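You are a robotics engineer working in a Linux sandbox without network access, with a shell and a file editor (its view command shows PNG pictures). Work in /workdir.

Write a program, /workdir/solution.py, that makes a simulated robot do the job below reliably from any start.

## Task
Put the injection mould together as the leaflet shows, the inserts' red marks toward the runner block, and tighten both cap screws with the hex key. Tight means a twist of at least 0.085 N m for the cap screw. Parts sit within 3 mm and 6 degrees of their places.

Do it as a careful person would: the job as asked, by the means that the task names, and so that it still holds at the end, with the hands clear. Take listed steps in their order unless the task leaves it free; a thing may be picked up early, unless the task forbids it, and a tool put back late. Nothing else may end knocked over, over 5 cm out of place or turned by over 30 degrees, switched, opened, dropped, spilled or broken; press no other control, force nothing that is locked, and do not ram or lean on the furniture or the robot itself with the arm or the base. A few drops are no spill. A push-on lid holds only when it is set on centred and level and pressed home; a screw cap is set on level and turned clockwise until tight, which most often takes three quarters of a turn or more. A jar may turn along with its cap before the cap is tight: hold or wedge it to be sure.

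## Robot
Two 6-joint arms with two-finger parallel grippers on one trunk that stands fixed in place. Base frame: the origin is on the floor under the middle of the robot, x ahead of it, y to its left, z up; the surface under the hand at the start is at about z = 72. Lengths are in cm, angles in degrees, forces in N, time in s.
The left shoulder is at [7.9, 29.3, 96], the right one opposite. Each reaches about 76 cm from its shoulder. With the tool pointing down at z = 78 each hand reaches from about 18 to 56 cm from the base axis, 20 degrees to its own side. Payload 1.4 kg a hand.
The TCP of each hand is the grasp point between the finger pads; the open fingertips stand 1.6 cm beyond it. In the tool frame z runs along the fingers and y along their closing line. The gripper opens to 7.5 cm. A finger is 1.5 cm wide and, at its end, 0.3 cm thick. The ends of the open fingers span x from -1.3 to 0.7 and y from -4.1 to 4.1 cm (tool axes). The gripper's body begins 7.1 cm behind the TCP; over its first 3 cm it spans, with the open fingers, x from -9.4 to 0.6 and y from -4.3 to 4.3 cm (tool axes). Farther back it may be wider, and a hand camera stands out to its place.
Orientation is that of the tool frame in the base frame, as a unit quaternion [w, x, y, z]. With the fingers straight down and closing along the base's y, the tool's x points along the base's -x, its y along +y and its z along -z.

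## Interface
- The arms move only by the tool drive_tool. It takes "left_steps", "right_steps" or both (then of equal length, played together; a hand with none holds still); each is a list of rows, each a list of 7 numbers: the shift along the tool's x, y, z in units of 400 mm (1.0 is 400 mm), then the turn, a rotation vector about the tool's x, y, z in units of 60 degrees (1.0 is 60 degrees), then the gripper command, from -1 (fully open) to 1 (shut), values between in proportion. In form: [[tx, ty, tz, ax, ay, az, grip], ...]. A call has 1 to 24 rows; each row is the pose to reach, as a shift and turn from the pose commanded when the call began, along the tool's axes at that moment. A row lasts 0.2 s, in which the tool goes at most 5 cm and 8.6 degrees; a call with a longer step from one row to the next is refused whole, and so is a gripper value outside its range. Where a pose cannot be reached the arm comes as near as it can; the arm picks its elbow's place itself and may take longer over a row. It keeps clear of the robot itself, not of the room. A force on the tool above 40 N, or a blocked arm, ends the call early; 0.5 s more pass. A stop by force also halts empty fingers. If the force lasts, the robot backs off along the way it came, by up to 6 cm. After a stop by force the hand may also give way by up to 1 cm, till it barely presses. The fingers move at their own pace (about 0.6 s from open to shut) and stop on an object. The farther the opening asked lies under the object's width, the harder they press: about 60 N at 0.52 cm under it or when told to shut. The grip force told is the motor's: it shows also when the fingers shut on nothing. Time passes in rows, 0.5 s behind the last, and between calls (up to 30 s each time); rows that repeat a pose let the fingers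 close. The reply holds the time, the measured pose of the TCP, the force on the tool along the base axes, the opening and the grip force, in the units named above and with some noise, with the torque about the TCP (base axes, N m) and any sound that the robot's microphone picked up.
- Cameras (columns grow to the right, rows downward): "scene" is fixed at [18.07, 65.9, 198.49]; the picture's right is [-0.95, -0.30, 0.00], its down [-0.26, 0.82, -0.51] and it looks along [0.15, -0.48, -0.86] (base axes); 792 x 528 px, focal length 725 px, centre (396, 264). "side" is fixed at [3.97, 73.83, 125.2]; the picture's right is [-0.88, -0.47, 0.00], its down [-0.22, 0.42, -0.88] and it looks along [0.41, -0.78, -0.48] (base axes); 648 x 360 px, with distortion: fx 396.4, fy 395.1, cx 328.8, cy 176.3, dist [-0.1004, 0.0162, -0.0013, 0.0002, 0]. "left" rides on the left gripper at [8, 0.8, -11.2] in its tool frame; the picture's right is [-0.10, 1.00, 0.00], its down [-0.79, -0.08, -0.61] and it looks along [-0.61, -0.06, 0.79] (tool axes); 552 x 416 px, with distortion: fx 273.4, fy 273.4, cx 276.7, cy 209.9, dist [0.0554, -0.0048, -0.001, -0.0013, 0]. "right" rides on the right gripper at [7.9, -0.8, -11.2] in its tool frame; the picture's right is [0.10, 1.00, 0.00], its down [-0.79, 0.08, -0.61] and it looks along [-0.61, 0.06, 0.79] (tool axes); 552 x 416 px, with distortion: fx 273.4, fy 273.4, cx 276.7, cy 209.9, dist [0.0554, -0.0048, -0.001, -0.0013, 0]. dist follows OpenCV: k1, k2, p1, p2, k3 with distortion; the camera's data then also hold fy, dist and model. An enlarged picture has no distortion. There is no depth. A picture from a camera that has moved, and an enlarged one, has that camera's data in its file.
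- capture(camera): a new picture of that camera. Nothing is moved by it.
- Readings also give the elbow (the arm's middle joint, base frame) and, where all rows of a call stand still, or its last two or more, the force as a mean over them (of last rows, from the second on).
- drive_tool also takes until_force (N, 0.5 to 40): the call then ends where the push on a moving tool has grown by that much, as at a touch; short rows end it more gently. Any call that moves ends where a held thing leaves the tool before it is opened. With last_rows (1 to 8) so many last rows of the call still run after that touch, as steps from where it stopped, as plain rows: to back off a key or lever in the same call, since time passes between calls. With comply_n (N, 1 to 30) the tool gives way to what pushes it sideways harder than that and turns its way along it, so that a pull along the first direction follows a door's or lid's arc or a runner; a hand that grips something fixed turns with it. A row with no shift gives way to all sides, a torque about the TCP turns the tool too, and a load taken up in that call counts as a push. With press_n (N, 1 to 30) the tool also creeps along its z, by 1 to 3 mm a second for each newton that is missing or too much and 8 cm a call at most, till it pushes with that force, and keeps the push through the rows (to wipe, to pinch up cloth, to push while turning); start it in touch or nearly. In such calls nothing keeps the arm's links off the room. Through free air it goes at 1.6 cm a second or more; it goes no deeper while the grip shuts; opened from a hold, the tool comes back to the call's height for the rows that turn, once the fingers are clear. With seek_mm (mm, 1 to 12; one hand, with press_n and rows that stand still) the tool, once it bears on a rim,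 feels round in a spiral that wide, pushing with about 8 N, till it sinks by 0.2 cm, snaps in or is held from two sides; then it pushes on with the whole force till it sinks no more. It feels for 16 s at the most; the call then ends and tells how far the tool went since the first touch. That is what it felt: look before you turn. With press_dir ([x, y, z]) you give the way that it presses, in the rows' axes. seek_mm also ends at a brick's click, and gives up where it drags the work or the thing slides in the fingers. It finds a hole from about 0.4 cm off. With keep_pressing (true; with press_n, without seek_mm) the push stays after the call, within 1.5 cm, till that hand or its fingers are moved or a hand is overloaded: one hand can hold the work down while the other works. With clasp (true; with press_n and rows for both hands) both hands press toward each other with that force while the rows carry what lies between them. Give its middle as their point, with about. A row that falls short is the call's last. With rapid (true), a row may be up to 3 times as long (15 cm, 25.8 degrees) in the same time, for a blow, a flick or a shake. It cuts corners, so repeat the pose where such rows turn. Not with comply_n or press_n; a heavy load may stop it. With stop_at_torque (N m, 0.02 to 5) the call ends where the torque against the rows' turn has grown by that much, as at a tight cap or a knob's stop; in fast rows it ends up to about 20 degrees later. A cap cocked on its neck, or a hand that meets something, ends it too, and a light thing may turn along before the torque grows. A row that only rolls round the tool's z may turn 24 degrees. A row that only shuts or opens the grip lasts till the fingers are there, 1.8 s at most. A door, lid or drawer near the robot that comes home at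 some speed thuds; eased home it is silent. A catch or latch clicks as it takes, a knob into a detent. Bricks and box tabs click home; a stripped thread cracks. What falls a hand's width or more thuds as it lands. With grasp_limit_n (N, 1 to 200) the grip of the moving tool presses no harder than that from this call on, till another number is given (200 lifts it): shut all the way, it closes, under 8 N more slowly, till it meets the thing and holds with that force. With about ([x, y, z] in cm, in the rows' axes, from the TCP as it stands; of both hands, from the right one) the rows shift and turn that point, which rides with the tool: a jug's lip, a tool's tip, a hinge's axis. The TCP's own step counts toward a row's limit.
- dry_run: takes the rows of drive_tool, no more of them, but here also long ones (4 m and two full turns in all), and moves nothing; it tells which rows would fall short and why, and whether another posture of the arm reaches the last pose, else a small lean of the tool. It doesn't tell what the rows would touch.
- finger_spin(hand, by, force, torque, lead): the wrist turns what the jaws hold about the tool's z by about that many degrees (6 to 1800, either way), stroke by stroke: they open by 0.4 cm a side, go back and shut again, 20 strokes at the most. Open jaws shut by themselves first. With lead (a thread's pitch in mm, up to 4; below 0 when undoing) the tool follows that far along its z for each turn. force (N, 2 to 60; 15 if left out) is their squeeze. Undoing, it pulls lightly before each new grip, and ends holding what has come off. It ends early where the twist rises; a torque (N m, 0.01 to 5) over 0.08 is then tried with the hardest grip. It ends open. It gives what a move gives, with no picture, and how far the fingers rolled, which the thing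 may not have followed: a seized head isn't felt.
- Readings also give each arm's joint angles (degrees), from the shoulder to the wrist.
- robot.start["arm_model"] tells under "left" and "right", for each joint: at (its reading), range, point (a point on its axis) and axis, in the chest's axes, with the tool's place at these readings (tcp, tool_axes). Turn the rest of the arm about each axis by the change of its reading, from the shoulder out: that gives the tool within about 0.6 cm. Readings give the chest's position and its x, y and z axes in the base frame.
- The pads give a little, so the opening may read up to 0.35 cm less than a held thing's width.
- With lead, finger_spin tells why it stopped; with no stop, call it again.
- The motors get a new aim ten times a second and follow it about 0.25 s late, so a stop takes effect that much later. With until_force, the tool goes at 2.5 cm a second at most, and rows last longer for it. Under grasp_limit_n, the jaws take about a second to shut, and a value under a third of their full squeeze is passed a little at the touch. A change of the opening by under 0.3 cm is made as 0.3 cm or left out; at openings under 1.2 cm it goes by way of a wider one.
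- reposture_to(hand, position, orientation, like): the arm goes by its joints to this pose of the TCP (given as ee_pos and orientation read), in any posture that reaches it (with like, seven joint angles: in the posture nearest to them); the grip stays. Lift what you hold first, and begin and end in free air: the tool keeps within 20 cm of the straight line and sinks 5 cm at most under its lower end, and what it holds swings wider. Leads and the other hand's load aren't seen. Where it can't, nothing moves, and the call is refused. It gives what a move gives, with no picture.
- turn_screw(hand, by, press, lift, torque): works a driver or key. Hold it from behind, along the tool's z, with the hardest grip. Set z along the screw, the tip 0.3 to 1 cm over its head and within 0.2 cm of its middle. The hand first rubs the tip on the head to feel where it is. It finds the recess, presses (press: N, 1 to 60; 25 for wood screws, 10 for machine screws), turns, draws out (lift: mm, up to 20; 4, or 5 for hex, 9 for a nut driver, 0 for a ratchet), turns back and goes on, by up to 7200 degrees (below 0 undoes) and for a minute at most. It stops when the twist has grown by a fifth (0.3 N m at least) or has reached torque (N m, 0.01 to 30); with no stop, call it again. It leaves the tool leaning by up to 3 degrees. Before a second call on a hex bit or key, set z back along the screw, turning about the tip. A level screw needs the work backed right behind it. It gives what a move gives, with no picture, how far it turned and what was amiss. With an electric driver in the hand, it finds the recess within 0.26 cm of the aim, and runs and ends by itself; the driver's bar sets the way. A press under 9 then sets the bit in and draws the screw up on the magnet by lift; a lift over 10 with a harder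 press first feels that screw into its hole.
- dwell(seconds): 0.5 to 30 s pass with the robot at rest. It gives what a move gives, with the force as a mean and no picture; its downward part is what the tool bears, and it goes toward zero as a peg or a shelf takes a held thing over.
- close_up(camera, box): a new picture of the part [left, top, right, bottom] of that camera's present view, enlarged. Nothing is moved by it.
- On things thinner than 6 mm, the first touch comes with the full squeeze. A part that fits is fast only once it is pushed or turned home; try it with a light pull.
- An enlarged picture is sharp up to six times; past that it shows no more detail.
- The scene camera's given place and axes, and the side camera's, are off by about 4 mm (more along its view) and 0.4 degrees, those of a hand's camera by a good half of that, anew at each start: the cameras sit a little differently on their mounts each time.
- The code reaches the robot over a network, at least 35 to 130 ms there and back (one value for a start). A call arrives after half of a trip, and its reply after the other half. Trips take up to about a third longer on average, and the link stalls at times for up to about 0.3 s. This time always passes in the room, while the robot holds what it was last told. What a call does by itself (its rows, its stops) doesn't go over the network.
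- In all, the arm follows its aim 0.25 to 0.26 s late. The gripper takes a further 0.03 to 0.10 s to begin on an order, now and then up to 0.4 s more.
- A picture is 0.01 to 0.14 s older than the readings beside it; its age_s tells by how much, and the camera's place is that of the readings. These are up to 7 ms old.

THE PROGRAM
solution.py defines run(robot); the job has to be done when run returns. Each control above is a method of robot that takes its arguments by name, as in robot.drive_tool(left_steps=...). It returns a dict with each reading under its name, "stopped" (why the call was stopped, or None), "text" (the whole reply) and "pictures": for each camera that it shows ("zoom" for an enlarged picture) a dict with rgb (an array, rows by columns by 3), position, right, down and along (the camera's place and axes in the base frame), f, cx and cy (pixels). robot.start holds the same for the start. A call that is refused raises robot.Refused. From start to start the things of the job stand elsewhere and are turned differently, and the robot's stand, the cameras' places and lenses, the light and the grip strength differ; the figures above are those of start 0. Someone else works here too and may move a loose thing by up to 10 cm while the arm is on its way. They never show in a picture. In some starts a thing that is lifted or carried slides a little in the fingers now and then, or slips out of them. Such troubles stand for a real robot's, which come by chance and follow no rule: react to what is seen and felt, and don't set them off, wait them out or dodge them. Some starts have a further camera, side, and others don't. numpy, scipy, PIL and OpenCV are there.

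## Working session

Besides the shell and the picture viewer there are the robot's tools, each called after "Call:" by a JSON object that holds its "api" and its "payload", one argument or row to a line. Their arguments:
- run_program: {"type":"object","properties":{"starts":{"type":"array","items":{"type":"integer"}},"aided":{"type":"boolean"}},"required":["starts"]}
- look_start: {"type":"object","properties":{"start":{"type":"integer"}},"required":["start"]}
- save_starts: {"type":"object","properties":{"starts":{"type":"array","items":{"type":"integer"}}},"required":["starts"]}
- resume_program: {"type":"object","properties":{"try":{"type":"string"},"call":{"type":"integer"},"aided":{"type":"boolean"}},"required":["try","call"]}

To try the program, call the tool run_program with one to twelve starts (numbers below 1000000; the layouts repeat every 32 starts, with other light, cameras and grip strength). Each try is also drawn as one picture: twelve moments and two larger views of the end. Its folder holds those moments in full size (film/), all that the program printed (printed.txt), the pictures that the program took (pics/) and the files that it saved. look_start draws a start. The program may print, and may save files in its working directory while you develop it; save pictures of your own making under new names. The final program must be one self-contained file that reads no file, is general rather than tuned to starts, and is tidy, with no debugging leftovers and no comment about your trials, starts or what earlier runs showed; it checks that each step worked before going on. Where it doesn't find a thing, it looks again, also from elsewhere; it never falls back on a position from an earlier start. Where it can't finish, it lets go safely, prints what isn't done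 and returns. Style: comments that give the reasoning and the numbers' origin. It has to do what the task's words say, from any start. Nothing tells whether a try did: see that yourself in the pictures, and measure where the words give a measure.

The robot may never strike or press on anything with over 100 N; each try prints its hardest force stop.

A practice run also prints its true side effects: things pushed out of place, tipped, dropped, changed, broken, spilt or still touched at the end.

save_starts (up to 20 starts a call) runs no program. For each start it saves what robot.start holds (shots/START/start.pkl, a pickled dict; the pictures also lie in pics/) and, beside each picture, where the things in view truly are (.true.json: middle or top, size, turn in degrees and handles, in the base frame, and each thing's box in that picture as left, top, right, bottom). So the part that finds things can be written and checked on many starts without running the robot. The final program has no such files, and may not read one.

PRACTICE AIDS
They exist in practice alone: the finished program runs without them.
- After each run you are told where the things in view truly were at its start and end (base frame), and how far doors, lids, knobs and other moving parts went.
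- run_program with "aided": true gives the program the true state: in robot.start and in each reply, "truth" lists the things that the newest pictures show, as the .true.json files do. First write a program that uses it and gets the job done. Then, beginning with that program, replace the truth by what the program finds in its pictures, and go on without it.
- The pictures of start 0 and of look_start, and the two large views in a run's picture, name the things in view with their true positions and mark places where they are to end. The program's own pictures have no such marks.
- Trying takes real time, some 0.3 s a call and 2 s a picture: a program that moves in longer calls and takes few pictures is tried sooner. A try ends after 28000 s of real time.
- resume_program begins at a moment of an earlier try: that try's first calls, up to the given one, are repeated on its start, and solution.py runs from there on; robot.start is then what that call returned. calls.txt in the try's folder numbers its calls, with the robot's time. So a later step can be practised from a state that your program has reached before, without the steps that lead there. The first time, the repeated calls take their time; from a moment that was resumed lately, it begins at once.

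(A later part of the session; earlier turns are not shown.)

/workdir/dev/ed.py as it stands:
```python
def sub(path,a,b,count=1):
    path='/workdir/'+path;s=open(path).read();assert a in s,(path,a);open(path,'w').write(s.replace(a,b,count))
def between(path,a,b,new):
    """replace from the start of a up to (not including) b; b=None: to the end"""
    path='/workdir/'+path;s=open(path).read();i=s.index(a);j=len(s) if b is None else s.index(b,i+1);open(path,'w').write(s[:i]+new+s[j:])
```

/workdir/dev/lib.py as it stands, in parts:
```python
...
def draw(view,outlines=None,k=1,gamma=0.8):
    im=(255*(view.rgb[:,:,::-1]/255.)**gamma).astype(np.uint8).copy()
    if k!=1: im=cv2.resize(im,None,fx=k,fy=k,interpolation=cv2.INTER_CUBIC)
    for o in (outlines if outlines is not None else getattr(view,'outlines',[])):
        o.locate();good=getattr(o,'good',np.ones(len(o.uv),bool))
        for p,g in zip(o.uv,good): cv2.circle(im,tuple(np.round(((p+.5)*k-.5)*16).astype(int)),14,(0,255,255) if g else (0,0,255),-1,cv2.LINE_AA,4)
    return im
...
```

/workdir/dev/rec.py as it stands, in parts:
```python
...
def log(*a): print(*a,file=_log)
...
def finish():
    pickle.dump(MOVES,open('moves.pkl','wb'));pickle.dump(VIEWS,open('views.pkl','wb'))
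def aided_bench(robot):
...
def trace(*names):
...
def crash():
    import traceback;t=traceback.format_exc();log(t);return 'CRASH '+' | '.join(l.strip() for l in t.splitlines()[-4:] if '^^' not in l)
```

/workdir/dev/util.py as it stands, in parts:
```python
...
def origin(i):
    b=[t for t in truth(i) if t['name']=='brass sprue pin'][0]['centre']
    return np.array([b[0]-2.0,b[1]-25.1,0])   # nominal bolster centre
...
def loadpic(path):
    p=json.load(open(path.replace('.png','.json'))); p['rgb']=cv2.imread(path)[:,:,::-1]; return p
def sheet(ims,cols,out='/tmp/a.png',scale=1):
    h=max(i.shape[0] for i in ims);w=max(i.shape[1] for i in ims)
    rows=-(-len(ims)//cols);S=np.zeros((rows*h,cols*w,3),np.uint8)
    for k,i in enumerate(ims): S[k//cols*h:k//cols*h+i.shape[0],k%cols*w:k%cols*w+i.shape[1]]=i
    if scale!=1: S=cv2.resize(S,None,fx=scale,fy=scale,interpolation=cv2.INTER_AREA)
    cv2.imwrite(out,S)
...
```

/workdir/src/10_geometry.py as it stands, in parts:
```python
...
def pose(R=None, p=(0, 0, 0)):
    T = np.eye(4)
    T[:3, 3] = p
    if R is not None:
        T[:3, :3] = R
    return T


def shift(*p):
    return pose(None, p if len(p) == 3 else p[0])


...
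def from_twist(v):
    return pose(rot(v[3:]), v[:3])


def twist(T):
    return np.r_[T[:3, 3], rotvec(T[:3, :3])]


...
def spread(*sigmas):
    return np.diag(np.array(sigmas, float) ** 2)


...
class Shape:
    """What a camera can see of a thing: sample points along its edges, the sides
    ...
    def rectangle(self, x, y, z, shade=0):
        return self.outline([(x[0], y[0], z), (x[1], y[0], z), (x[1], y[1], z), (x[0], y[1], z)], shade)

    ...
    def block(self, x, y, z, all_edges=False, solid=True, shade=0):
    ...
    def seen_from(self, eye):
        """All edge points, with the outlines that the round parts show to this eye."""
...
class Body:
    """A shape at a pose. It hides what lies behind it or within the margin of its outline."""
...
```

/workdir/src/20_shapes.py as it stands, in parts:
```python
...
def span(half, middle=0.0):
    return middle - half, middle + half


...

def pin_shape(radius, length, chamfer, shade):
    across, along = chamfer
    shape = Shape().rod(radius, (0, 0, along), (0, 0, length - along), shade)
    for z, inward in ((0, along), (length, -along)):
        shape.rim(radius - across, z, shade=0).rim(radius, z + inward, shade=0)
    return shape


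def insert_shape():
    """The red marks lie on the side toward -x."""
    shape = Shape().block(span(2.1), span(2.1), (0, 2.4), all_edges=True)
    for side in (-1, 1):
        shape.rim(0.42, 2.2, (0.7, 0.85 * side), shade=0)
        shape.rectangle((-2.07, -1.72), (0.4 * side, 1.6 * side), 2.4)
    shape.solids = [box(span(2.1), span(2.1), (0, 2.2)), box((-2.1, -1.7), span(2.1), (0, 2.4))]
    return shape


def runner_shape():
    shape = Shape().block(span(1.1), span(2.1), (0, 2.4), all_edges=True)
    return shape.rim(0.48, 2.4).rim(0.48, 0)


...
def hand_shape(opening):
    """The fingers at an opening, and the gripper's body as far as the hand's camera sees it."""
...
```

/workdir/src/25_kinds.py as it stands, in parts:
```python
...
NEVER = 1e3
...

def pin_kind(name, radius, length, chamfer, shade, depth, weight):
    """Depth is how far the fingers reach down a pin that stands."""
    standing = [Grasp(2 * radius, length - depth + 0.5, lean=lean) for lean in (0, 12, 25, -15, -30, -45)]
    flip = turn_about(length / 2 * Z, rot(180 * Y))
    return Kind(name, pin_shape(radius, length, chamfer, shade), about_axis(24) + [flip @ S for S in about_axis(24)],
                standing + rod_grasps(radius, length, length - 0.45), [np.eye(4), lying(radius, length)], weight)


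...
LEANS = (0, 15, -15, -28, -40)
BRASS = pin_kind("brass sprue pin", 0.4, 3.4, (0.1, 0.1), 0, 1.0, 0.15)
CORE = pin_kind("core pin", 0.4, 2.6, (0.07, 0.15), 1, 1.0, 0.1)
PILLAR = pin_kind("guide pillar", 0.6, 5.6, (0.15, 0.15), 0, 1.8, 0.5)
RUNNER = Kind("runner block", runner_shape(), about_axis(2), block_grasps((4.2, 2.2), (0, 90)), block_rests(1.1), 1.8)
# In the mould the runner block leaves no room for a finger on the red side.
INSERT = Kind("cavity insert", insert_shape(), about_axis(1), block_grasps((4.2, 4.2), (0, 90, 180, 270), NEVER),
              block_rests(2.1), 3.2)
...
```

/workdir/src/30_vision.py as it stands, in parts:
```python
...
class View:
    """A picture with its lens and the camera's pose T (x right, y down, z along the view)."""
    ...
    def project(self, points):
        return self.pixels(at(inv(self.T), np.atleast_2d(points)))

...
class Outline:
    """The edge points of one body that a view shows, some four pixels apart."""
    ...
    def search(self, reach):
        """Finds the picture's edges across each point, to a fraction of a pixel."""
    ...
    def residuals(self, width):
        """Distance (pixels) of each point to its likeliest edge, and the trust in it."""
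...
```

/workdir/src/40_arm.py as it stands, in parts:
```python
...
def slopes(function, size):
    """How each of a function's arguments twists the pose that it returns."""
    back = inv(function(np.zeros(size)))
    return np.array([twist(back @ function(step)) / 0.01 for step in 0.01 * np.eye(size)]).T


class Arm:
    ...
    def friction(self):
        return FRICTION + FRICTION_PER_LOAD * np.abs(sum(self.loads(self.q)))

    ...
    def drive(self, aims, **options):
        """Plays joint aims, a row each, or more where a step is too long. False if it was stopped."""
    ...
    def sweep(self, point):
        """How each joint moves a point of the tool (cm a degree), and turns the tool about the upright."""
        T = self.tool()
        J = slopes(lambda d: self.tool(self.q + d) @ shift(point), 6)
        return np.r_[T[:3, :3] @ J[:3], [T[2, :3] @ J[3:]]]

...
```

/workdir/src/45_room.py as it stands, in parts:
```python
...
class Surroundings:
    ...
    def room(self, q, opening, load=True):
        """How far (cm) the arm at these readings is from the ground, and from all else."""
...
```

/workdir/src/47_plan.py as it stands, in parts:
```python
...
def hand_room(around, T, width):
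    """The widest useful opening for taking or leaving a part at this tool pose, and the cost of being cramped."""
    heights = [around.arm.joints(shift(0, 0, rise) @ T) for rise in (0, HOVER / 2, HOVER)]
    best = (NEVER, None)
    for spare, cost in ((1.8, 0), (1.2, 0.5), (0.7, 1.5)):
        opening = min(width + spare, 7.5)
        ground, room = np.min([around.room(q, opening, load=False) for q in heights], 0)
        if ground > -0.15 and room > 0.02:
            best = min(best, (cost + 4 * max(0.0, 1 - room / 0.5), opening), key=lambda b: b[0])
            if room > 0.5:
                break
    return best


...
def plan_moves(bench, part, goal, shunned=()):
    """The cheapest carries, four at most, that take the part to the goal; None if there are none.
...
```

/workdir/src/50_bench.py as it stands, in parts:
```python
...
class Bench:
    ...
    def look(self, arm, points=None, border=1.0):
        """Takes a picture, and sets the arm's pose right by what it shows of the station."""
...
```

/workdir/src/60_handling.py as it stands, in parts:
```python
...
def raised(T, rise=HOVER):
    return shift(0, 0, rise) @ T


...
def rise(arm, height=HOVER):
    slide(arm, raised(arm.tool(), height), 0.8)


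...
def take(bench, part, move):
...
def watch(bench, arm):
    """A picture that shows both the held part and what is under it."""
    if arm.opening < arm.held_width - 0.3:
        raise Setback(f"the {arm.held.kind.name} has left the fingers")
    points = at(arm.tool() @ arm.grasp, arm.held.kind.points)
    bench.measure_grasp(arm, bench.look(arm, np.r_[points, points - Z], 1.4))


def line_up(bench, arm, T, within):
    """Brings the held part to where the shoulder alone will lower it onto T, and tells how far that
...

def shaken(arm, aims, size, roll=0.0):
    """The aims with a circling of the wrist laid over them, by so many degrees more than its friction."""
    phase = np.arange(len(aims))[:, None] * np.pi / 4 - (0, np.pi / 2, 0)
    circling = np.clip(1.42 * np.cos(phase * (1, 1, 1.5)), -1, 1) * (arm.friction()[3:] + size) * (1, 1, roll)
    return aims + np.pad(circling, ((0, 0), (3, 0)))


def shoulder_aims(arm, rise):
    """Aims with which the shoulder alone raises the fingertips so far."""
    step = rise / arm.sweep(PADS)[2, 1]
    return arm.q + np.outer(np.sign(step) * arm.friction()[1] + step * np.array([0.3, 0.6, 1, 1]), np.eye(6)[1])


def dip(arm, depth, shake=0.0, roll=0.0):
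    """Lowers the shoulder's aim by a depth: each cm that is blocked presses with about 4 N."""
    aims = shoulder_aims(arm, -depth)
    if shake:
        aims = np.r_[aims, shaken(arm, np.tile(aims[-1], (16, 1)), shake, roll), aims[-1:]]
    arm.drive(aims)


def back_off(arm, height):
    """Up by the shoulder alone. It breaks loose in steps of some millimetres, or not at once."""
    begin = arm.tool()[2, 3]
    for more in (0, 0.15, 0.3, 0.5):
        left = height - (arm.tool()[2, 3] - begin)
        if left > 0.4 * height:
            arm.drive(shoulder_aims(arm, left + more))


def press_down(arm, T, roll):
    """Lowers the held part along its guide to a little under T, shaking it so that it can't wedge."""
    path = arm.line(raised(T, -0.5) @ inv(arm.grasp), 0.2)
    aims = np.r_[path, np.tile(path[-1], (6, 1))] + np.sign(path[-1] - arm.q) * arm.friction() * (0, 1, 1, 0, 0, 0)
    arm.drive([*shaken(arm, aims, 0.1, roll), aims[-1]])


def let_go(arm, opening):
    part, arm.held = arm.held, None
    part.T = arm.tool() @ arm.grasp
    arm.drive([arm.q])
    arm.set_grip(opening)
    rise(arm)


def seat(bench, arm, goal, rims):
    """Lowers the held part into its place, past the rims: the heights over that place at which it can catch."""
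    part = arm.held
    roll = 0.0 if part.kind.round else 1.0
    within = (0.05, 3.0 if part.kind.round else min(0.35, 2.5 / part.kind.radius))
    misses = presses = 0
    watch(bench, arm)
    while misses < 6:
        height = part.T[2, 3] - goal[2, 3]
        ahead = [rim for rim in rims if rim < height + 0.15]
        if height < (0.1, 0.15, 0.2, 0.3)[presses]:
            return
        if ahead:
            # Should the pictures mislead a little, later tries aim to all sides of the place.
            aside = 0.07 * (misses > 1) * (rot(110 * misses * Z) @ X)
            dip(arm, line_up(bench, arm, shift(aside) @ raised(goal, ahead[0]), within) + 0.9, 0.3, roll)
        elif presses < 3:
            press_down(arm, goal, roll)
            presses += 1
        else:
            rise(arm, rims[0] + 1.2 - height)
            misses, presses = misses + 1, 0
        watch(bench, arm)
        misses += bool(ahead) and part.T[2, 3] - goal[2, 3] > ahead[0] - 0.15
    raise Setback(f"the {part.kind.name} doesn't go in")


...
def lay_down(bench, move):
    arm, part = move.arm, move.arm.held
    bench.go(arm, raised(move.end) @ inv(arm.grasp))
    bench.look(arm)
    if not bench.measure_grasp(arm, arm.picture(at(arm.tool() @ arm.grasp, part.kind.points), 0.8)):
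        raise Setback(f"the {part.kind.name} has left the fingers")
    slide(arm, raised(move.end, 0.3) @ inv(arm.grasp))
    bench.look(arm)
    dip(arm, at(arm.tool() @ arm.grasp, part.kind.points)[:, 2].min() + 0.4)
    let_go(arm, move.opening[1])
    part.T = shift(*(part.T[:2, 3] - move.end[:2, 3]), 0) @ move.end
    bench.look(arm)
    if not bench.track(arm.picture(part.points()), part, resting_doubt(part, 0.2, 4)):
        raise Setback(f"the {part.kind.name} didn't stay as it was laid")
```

View /tmp/a.png

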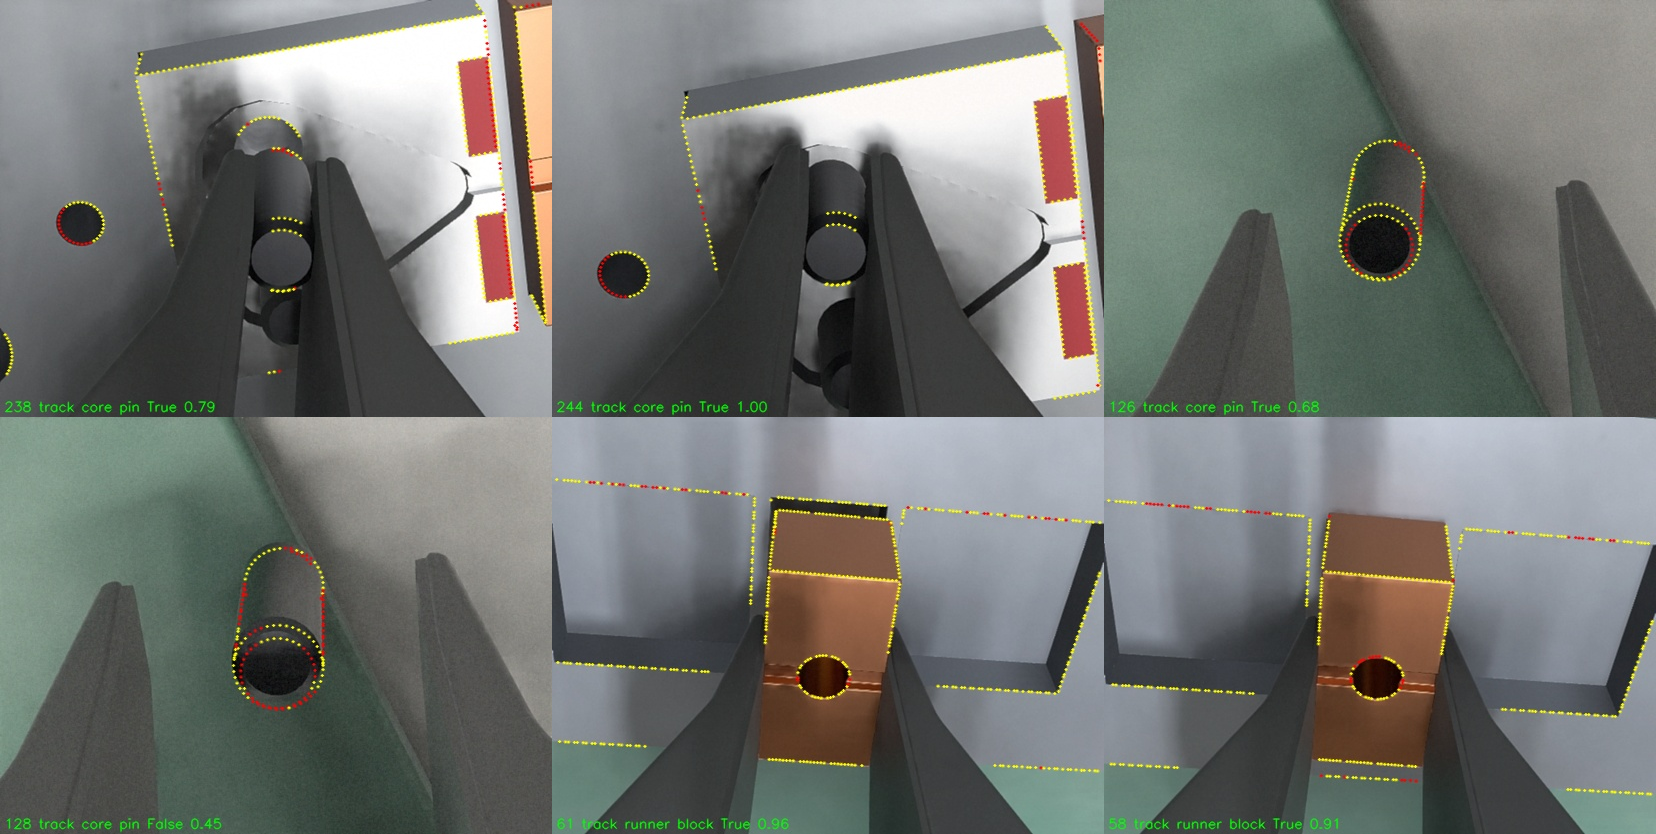

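```bash
cd /workdir && cat >> dev/par.py <<'E'
from util import loadpic
def load_views(runs,kind,test=lambda m:True):
    out=[]
    for d in [d for r in runs for d in sorted(glob.glob(f'/workdir/runs/{r}*'))]:
        if not glob.glob(d+'/views.pkl'): continue
        last=None
        for m in pickle.load(open(d+'/views.pkl','rb')):
            if m['kind']==kind and m['call']!=last and test(m):
                f=glob.glob(f"{d}/pics/{m['call']:03d}_*.png");last=m['call']
                if not f: continue
                v=View(loadpic(f[0]),m['T']);v.hiders=[Body(hand_shape(round(m['opening'],1)),m['hiders'][0],.12)];v.meta=m;v.run=d[-11:];out.append(v)
    return out
def shapefit(views,make,P,prior,doubt,reaches=(6,4,3,3),others=(),show=0):
    """each view's pose is free within doubt (about the tracked pose); make(P)->Shape"""
    P0=dict(P);P=dict(P);names=list(prior);tie=np.linalg.inv(doubt);Ts=[v.meta['P'] for v in views]
    for reach in reaches:
        H=np.diag([1/prior[n]**2 for n in names]);g=H@np.array([P0[n]-P[n] for n in names]);ms=[];sh=make(P);back=[]
        for i,v in enumerate(views):
            b=Body(sh,Ts[i]);o=Outline(v,b,list(others));v.outlines=[o]
            if len(o.edges)<10: continue
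            o.search(reach);gaps,tr=o.residuals(max(1,reach*.4));o.good=(np.abs(gaps)<1.3)&(tr>.25);ms.append(o.good.mean())
            Jb=o.slopes()[1];eye=at(inv(b.T),v.T[:3,3]);E0=sh.seen_from(eye);idx=np.array([np.abs(E0[:,:3]-e[:3]).sum(1).argmin() for e in o.edges]);J=[]
            for n in names:
                for e in(1e-5,-1e-5):
                    Q=dict(P);Q[n]+=e;E1=make(Q).seen_from(eye)
                    if len(E1)==len(E0): break
                J.append(((E1[idx,:3]-E0[idx,:3])/e*Jb[:,:3]).sum(1))
            J=np.array(J).T;A=(Jb.T*tr)@Jb+tie;B=(J.T*tr)@Jb;gb=(Jb.T*tr)@gaps-tie@twist(inv(v.meta['P'])@Ts[i])
            H+=(J.T*tr)@J-B@np.linalg.solve(A,B.T);g+=(J.T*tr)@gaps-B@np.linalg.solve(A,gb);back.append((i,A,B,gb))
        d=np.linalg.solve(H,g);sd=np.sqrt(np.diag(np.linalg.inv(H)))
        for n,x in zip(names,d): P[n]+=x
        for i,A,B,gb in back: Ts[i]=Ts[i]@from_twist(np.linalg.solve(A,gb-B.T@d))
    print(len(views),' '.join('%s=%.3f(%.3f)'%(n,P[n],s) for n,s in zip(names,sd)),'match %.2f'%np.mean(ms))
    if show: sheet([draw(v) for v in views[::max(1,len(views)//show)][:show]],3)
    return P,Ts
E
./p - <<'E'
from par import *
R=['015']
for kind,r,L,c in(('core pin',.4,2.6,(.09,.15)),('brass sprue pin',.4,3.4,(.1,.1))):
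    V=load_views(R,kind,lambda m:not m['held'])
    shapefit(V,lambda P:pin_shape(P['r'],P['L'],(P['a'],P['b']),0),dict(r=r,L=L,a=c[0],b=c[1]),dict(a=.05,b=.1,L=.01,r=.003),spread(.1,.1,.3,1,1,1))
def runner(P):
    s=Shape().block(span(P['x']),span(P['y']),(0,P['h']),all_edges=True);return s.rim(P['r'],P['h'])
V=load_views(R,'runner block',lambda m:not m['held'])
shapefit(V,runner,dict(x=1.1,y=2.1,h=2.4,r=.48),dict(x=.05,y=.002,h=.05,r=.05),spread(.1,.1,.3,1,1,1))
V=load_views(R,'runner block',lambda m:m['held'])[::3]
shapefit(V,runner,dict(x=1.1,y=2.1,h=2.4,r=.48),dict(x=.05,y=.002,h=.05,r=.05),spread(.1,.1,.3,1,1,1))
def insert(P):
    shape = Shape().block(span(P['x']), span(2.1), (0, P['h']), all_edges=True)
    for side in (-1, 1):
        shape.rim(P['r'], P['hz'], (P['hx'], P['hy'] * side), shade=0)
        shape.rectangle((P['r0'], P['r1']), (P['r2'] * side, P['r3'] * side), P['h'])
    shape.solids=INSERT.shape.solids;return shape
V=load_views(R,'cavity insert')[::3]
P=dict(x=2.1,h=2.4,r=.42,hz=2.2,hx=.7,hy=.85,r0=-2.07,r1=-1.72,r2=.4,r3=1.6)
shapefit(V,insert,P,{k:.05 for k in P},spread(.1,.1,.3,1,1,1))
E
grep -n -B1 -A32 '> take core' runs/015_start10/log.txt | tail -36 | cut -c1-150
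```

```text
13 a=0.088(0.007) b=0.157(0.016) L=2.600(0.010) r=0.399(0.003) match 0.15
11 a=0.109(0.004) b=0.125(0.014) L=3.400(0.010) r=0.402(0.002) match 0.09
9 x=1.102(0.007) y=2.100(0.002) h=2.411(0.036) r=0.494(0.011) match 0.10
12 x=1.104(0.002) y=2.101(0.002) h=2.327(0.010) r=0.463(0.002) match 0.83
12 x=2.087(0.006) h=2.434(0.016) r=0.420(0.003) hz=2.230(0.016) hx=0.716(0.007) hy=0.849(0.004) r0=-2.051(0.012) r1=-1.727(0.010) r2=0.444(0.025) r3=1.570(0.015) match 0.10
575-> watch
--
620-  track #188 core pin True 0.73/104 [ 0.01 -0.01  0.02  0.04  0.16  0.  ]
621:> take core pin
622-    follow 25 [ 72.82 -74.2   83.21 -13.08  -2.39 101.1 ] err [-0.19 -0.69  0.01  0.    0.31 -0.1 ] tip [-0.01  0.02  0.23]
623-    follow 24 [ 87.02  71.06 -66.64  -3.42 -10.99 103.81] err [ 0.06 -0.57 -0.64 -0.67  0.07 -0.2 ] tip [0.28 0.68 0.85]
624-  look #189 right t=463.3 ok=True 336/336 [ 0.07  0.18  0.01 -0.25 -0.29  0.01]
625-  track #190 core pin True 0.70/136 [-0.   -0.01  0.   -0.13  0.55 -0.01]
626-    follow 5 [ 0.35  1.92  2.82 -3.39 -0.79 -0.11] err [-0.07  0.03  0.5  -0.52 -0.3   0.01] tip [ 0.1  -0.13 -0.2 ]
627-  track #191 core pin True 0.70/144 [ 0.07 -0.05  0.02 -0.06  0.31 -0.  ]
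628-    jerk [-0.2   0.79  0.  ] -> [-0.1  -0.02 -0.    0.01  0.7  -0.  ]
629-  track #192 core pin True 0.68/146 [-0.07  0.04  0.   -0.02 -0.03 -0.  ]
630-    follow 3 [ 0.28  1.3   0.57 -2.01 -0.64 -0.11] err [-0.08  0.18 -0.27  0.02 -0.26  0.11] tip [ 0.16 -0.01 -0.  ]
631-  track #193 core pin True 0.70/151 [ 0.07 -0.08  0.04 -0.09  0.05  0.  ]
632-    jerk [ 0.   0.8 -0. ] -> [-0.08 -0.01  0.01  0.01  0.7  -0.  ]
633-  track #194 core pin True 0.69/152 [-0.06  0.04  0.01  0.03 -0.09  0.  ]
634-    follow 1 [ 0.26 -0.32  0.42 -0.07 -0.39 -0.21] err [-0.11  0.33 -0.44  0.04 -0.12  0.11] tip [ 0.16  0.02 -0.07]
635-  track #195 core pin True 0.66/161 [ 0.04 -0.04  0.02 -0.04  0.11 -0.  ]
636-    follow 5 [-0.05 -3.11 -2.01  5.11  0.    0.05] err [-0.07  0.15 -0.1  -0.15  0.   -0.04] tip [ 0.08  0.02 -0.08]
637-  track #196 core pin True 0.68/34 [-0.07 -0.   -0.01 -0.06 -0.15 -0.01]
638-> fit_in
639-    follow 28 [ -44.82   -8.22   11.56   11.78   18.52 -137.71] err [0.18 0.19 0.34 0.05 0.36 0.01] tip [-0.31  0.15 -0.19]
640-  look #197 right t=482.9 ok=True 529/552 [-0.16  0.04  0.07  0.29 -0.19 -0.28]
641-> watch
642-  look  right t=482.9 ok=True 370/411 [-0.03 -0.01 -0.01 -0.1   0.08  0.04]
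643-  track #198 core pin True 0.71/34 [-0.09 -0.01 -0.01 -0.1   0.01 -0.02]
644-< watch [-1.03 -4.16  5.52] [0.01 0.75] -14.6 [2.9, 1.8, -0.4] t 482.9
645-> line_up
646-    follow 3 [-0.17  0.91  0.97 -2.62 -0.19 -0.26] err [-0.04 -0.19  0.42 -0.29 -0.11  0.06] tip [-0.03 -0.08 -0.04]
647-> watch
648-  look  right t=484.8 ok=True 317/355 [-0.05 -0.04 -0.   -0.24  0.05  0.11]
649-  track #199 core pin True 0.79/34 [-0.08  0.    0.   -0.06 -0.13 -0.  ]
650-< watch [-0.63 -4.35  4.21] [ 0.14 -0.24] -15.1 [2.8, 0.8, 0.4] t 484.8
651-    jerk [-0.    0.36  0.  ] -> [-0.07 -0.   -0.    0.    0.11  0.1 ]
652-> watch
653-  look  right t=485.9 ok=True 331/366 [ 0.02  0.03  0.01  0.02 -0.01  0.01]
```

```bash
cd /workdir && head -30 runs/015_start10/calls.txt | cut -c1-100; ls runs/015_start10/pics | head -24 | grep png | tr '\n' ' '; ./p - <<'E'
import pickle
print([(m['n'],m['call']) for m in pickle.load(open('/workdir/runs/015_start10/views.pkl','rb'))[:8]])
E
```

```text
1 0.8 s reposture_to
2 3.2 s drive_tool
3 4.0 s reposture_to
4 8.1 s drive_tool
5 9.4 s drive_tool
6 9.4 s close_up
7 9.5 s capture
8 10.8 s drive_tool
9 10.9 s close_up
10 11.0 s capture
11 12.5 s drive_tool
12 17.4 s drive_tool
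13 17.4 s capture
14 17.6 s close_up
15 19.8 s drive_tool
16 19.9 s close_up
17 21.5 s drive_tool
18 21.6 s close_up
19 22.5 s drive_tool
20 22.6 s close_up
21 23.4 s drive_tool
22 25.4 s drive_tool
23 25.5 s close_up
24 29.5 s drive_tool
25 29.6 s capture
26 29.7 s close_up
27 31.9 s drive_tool
28 32.0 s capture
29 33.4 s drive_tool
30 34.2 s drive_tool
000_left.png 000_right.png 000_scene.png 000_side.png 007_zoom.png 008_left.png 010_zoom.png 011_right.png 015_left.png 016_zoom.png 018_zoom.png 020_zoom.png [(1, 7), (2, 10), (3, 13), (4, 14), (5, 16), (6, 18), (7, 20), (8, 23)]
```

```bash
cd /workdir && ./p - <<'E'
from ed import *
sub('dev/par.py','''        last=None
''','''        last=None;files=pic_files(d)
''')
sub('dev/par.py','''f=glob.glob(f"{d}/pics/{m['call']:03d}_*.png");last=m['call']''','''f=[files[m['call']]] if m['call'] in files else None;last=m['call']''')
sub('dev/par.py','def load_views','''def pic_files(d):
    calls=[int(l.split()[0]) for l in open(d+'/calls.txt') if l.split()[-1] in('capture','close_up')]
    fs=sorted(glob.glob(d+'/pics/*.png'),key=lambda f:int(f.split('/')[-1].split('_')[0]))
    return dict(zip(calls[::-1],fs[::-1]))
def load_views''')
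E
./p - <<'E'
from par import *
R=['015']
for kind,r,L,c in(('core pin',.4,2.6,(.09,.15)),('brass sprue pin',.4,3.4,(.1,.1))):
    V=load_views(R,kind,lambda m:not m['held'])
    shapefit(V,lambda P:pin_shape(P['r'],P['L'],(P['a'],P['b']),0),dict(r=r,L=L,a=c[0],b=c[1]),dict(a=.05,b=.1,L=.01,r=.003),spread(.1,.1,.3,1,1,1),show=6*(L<3))
def runner(P):
    s=Shape().block(span(P['x']),span(P['y']),(0,P['h']),all_edges=True);return s.rim(P['r'],P['h'])
V=load_views(R,'runner block',lambda m:not m['held'])
shapefit(V,runner,dict(x=1.1,y=2.1,h=2.4,r=.48),dict(x=.05,y=.002,h=.05,r=.05),spread(.1,.1,.3,1,1,1))
V=load_views(R,'runner block',lambda m:m['held'])[::3]
shapefit(V,runner,dict(x=1.1,y=2.1,h=2.4,r=.48),dict(x=.05,y=.002,h=.05,r=.05),spread(.1,.1,.3,1,1,1))
def insert(P):
    shape = Shape().block(span(P['x']), span(2.1), (0, P['h']), all_edges=True)
    for side in (-1, 1):
        shape.rim(P['r'], P['hz'], (P['hx'], P['hy'] * side), shade=0)
        shape.rectangle((P['r0'], P['r1']), (P['r2'] * side, P['r3'] * side), P['h'])
    shape.solids=INSERT.shape.solids;return shape
V=load_views(R,'cavity insert')[::3]
P=dict(x=2.1,h=2.4,r=.42,hz=2.2,hx=.7,hy=.85,r0=-2.07,r1=-1.72,r2=.4,r3=1.6)
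shapefit(V,insert,P,{k:.05 for k in P},spread(.1,.1,.3,1,1,1))
E
```

```text
29 a=0.091(0.001) b=0.134(0.002) L=2.613(0.007) r=0.398(0.001) match 0.71
19 a=0.100(0.001) b=0.103(0.002) L=3.407(0.009) r=0.399(0.001) match 0.75
22 x=1.101(0.001) y=2.100(0.002) h=2.366(0.006) r=0.458(0.001) match 0.90
28 x=1.103(0.001) y=2.102(0.002) h=2.327(0.006) r=0.464(0.001) match 0.93
36 x=2.100(0.001) h=2.368(0.002) r=0.422(0.000) hz=2.171(0.002) hx=0.699(0.001) hy=0.849(0.001) r0=-2.070(0.050) r1=-1.710(0.001) r2=0.400(0.050) r3=1.600(0.050) match 0.84
```

View /tmp/a.png

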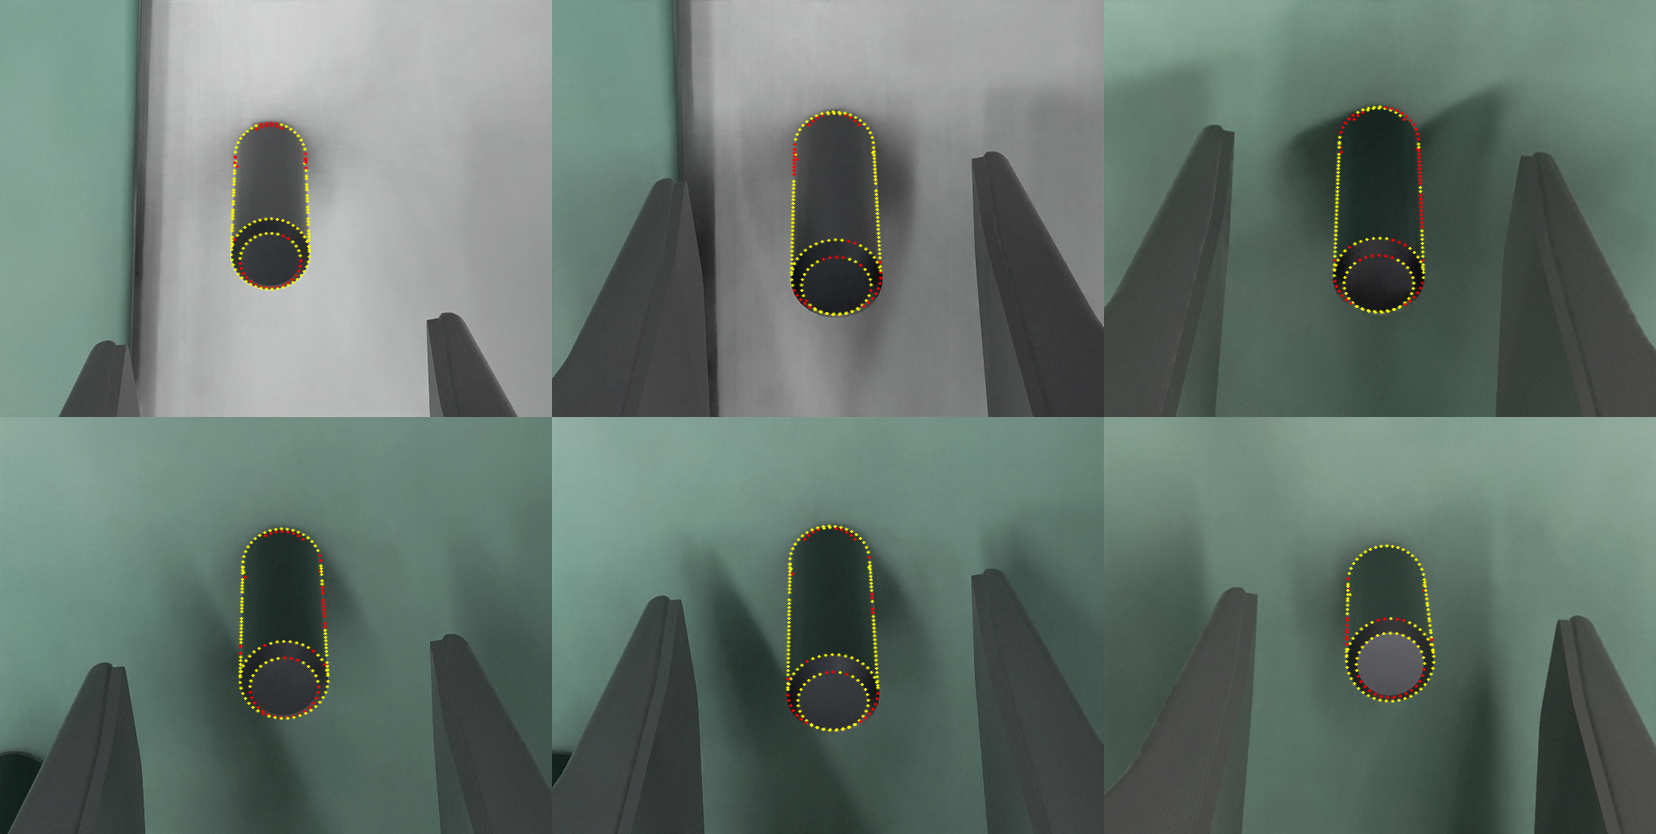

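```bash
cd /workdir && ./p - <<'E'
from par import *
R=['015']
def pin(P):
    s=Shape().rod(P['r'],(0,0,P['c']),(0,0,P['L']-P['b']),0)
    return s.rim(P['r']-P['a'],P['L'],shade=0).rim(P['r'],P['L']-P['b'],shade=0).rim(P['r'],P['c'],shade=0)
for kind,r,L,c in(('core pin',.4,2.6,(.1,.17)),('brass sprue pin',.4,3.4,(.1,.1))):
    V=load_views(R,kind,lambda m:not m['held'])
    shapefit(V,pin,dict(r=r,L=L,a=c[0],b=c[1],c=.1),dict(a=.05,b=.1,c=.1,r=.003),spread(.1,.1,.3,1,1,1))
def insert(P):
    shape = Shape().block(span(2.1), span(2.1), (P['c'], 2.4), all_edges=True)
    for side in (-1, 1):
        shape.rim(.42, P['hz'], (.7, .85 * side), shade=0)
        shape.rectangle((P['r0'], P['r1']), (P['r2'] * side, P['r3'] * side), P['rz'])
    shape.solids=INSERT.shape.solids;return shape
for held in(0,1):
  V=load_views(R,'cavity insert',lambda m:m['held']==held)[::2]
  P=dict(c=0.03,hz=2.2,r0=-2.05,r1=-1.72,r2=.42,r3=1.58,rz=2.41)
  shapefit(V,insert,P,{k:.05 for k in P},spread(.1,.1,.3,1,1,1))
V=load_views(R,'runner block',lambda m:m['held'])
ims=[]
for v in V[::len(V)//3][:3]+load_views(R,'cavity insert',lambda m:m['held'])[::9][:3]:
    p=v.project(at(v.meta['P'],np.array([(-1.1,-2.1,0),(1.1,2.1,0),(1.1,-2.1,0),(-1.1,2.1,0)])));p=p[p[:,1].argmin()].astype(int)
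    x,y=np.clip(p-(70,40),0,(412,316));ims.append(cv2.resize(v.rgb[y:y+100,x:x+140,::-1],None,fx=4,fy=4,interpolation=cv2.INTER_CUBIC))
sheet(ims,3)
E
```

```text
29 a=0.098(0.001) b=0.110(0.002) c=0.107(0.011) r=0.399(0.001) match 0.80
19 a=0.100(0.001) b=0.104(0.002) c=0.028(0.025) r=0.400(0.001) match 0.76
32 c=0.022(0.002) hz=2.202(0.001) r0=-2.081(0.001) r1=-1.711(0.001) r2=0.397(0.001) r3=1.598(0.001) rz=2.415(0.001) match 0.85
22 c=0.124(0.002) hz=2.206(0.001) r0=-2.074(0.001) r1=-1.709(0.001) r2=0.398(0.001) r3=1.598(0.001) rz=2.420(0.001) match 0.90
```

View /tmp/a.png

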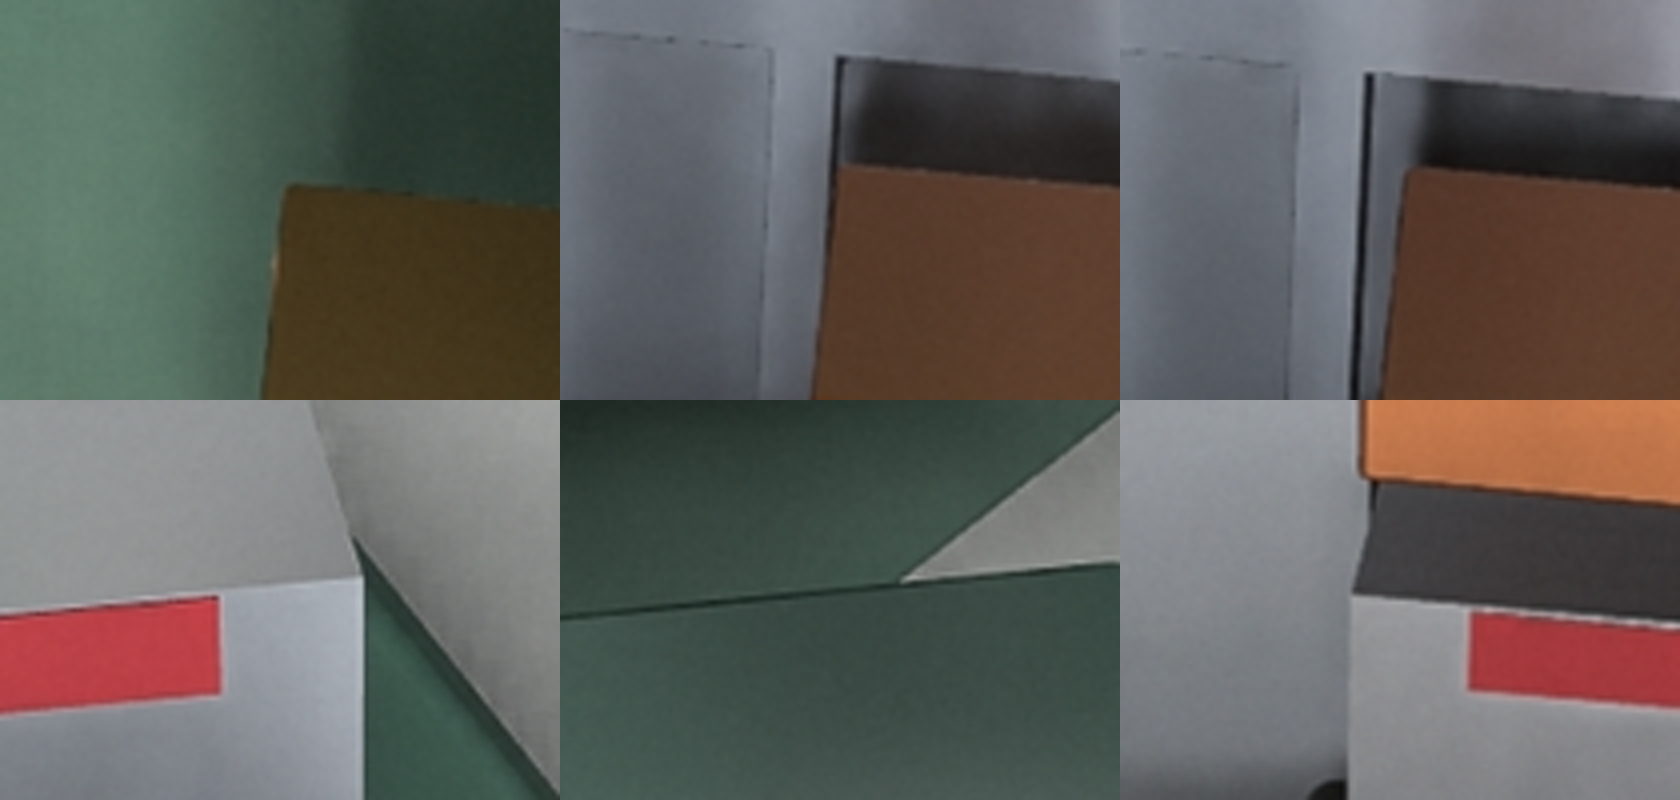

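```bash
cd /workdir && ./p - <<'E'
from ed import *
sub('src/20_shapes.py','''    across, along = chamfer
    shape = Shape().rod(radius, (0, 0, along), (0, 0, length - along), shade)
    for z, inward in ((0, along), (length, -along)):
        shape.rim(radius - across, z, shade=0).rim(radius, z + inward, shade=0)
''','''    shape = Shape().rod(radius, (0, 0, chamfer), (0, 0, length - chamfer))
    for z, inward in ((0, chamfer), (length, -chamfer)):
        shape.rim(radius - chamfer, z, shade=0).rim(radius, z + inward, shade=0)
''')
sub('src/20_shapes.py','def pin_shape(radius, length, chamfer, shade):','def pin_shape(radius, length, chamfer):')
sub('src/20_shapes.py','''block(span(2.1), span(2.1), (0, 2.4), all_edges=True)''','''block(span(2.1), span(2.1), (0.11, 2.4), all_edges=True)''')
sub('src/20_shapes.py','shape.rectangle((-2.07, -1.72), (0.4 * side, 1.6 * side), 2.4)','shape.rectangle((-2.08, -1.71), (0.4 * side, 1.6 * side), 2.42)')
sub('src/20_shapes.py','''    shape = Shape().block(span(1.1), span(2.1), (0, 2.4), all_edges=True)
    return shape.rim(0.48, 2.4).rim(0.48, 0)''','''    shape = Shape().block(span(1.1), span(2.1), (0.08, 2.4), all_edges=True)
    shape.solids = [box(span(1.1), span(2.1), (0, 2.4))]
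    return shape.rim(0.46, 2.4).rim(0.46, 0)''')
K='src/25_kinds.py'
sub(K,'length, chamfer, shade, depth, weight):','length, chamfer, depth, weight):')
sub(K,'pin_shape(radius, length, chamfer, shade)','pin_shape(radius, length, chamfer)')
sub(K,'(0.1, 0.1), 0, 1.0,','0.1, 1.0,');sub(K,'(0.07, 0.15), 1, 1.0,','0.1, 0.9,');sub(K,'(0.15, 0.15), 0, 1.8,','0.15, 1.8,')
sub('src/47_plan.py','''        ground, room = np.min([around.room(q, opening, load=False) for q in heights], 0)
''','''        ground, room = np.min([around.room(q, opening, load=False) for q in heights] + [shut], 0)
''')
sub('src/47_plan.py','''    best = (NEVER, None)
''','''    best, shut = (NEVER, None), around.room(heights[0], width, load=False)
''')
between('src/60_handling.py','def shaken(','def back_off(','''def shaken(arm, aims, size, roll=0.0):
    """The aims with a circling of the wrist laid over them, by so many degrees more than its friction."""
    phase = np.arange(len(aims))[:, None] * np.pi / 4 - (0, np.pi / 2, 0)
    circling = np.clip(1.42 * np.cos(phase * (1, 1, 1.5)), -1, 1) * (arm.friction()[3:] + np.c_[size]) * (1, 1, roll)
    return aims + np.pad(circling, ((0, 0), (3, 0)))


def shoulder_aims(arm, rise):
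    """Aims with which the shoulder alone raises the fingertips so far."""
    step = rise / arm.sweep(PADS)[2, 1]
    return arm.q + np.outer(np.sign(step) * arm.friction()[1] + step * np.array([0.3, 0.6, 1, 1]), np.eye(6)[1])


def bracing(arm, force):
    """How far the joints' aims have to lie beyond them to press the held part's foot down with a force."""
    return -force * arm.sweep(arm.grasp[:3, 3])[2] / RAD / 100 * STIFFNESS


STIFFNESS = np.array([0.72, 0.72, 0.72, 5.7, 5.7, 5.7])


def dip(arm, gap, force=3.0, shake=None, roll=0.0, brace=1.0, rows=16):
    """Lowers the held part across a gap by the shoulder alone, and presses it down."""
    push = bracing(arm, force)
    aims = shoulder_aims(arm, -gap - 0.1)
    last = aims[-1] + push * (0, 1, brace, brace, brace, 0)
    aims = np.r_[aims[:3], [last]]
    if shake:
        aims = np.r_[aims, shaken(arm, np.tile(last, (rows, 1)), np.linspace(*shake, rows), roll), [last]]
    arm.drive(aims)


''')
sub('src/60_handling.py','shaken(arm, aims, 0.1, roll)','shaken(arm, aims, np.full(len(aims), 0.1), roll)')
sub('src/60_handling.py','within) + 0.9, 0.3, roll)','within), 3, (0.1, 0.8), roll)')
sub('src/60_handling.py','[:, 2].min() + 0.4)','[:, 2].min(), 1.5)')
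E
cat > solution.py <<'E'
import sys; sys.path.insert(0,'/workdir/dev')
import rec;from rec import *
rec.trace('take','fit_in','lay_down','line_up','dip','back_off','press_down','let_go','watch');from rec import *
S=dict(A=(4,(.3,.3),1,0,16),B=(3,(.1,.8),1,1,16),C=(1.5,(.1,.6),1,1,16),D=(3,None,1,1,16),E=(3,(.3,1.4),1,1,16))
def trials(b,move,rims):
    arm,part,goal=move.arm,move.arm.held,move.end;rng=np.random.default_rng(1)
    b.go(arm,raised(goal,rims[0]+2)@inv(arm.grasp));b.look(arm);res={k:[] for k in S}
    watch(b,arm)
    for rep in range(4):
      for k in S:
        if part.T[2,3]-goal[2,3]>rims[0]-.15 and len(rims)>1:
            dip(arm,line_up(b,arm,raised(goal,rims[0]),(.05,.35)),*S['B']);watch(b,arm)
        off=rot(rep*90*Z)@X*.08
        gap=line_up(b,arm,shift(off)@raised(goal,rims[-1]),(.05,.35));dip(arm,gap,*S[k]);watch(b,arm)
        d=part.T[:3,3]-goal[:3,3];ok=d[2]<rims[-1]-.2
        res[k].append('ok' if ok else '(%.2f,%.2f)'%tuple(d[:2]-off[:2]));log('TRIAL',k,off,ok,d)
        rise(arm,rims[-1]+.6-d[2]);watch(b,arm)
    print(part.kind.name,arm.name,' '.join(k+':'+','.join(v) for k,v in res.items()))
    seat(b,arm,goal,rims);let_go(arm,move.opening[1]);part.T=goal;part.fitted=True
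def run(robot):
    b,O=aided_bench(robot)
    steps=[(BRASS,shift(0,0,.5),[1.1]),(RUNNER,pose(rot(90*Z),(0,0,1.6)),[2.3,1.2])]+[(INSERT,pose(rot(90*s*Z),(0,3.6*s,1.6)),[1.2]) for s in(-1,)]
    out=''
    try:
      for kind,goal,guide in steps:
        t=b.robot.time
        part=[p for p in b.parts if p.kind is kind and not p.fitted][0];s=''
        while not part.fitted:
            move=plan_moves(b,part,goal)[0];s+=move.arm.name[0]
            take(b,part,move)
            if move.last: (fit_in if kind is BRASS else trials)(b,move,guide)
            else: lay_down(b,move)
    except Setback as e: out+=f'SETBACK {e}'
    except Exception: out+=crash()
    finally: finish();print(out)
E
```

```text
(no output)
```

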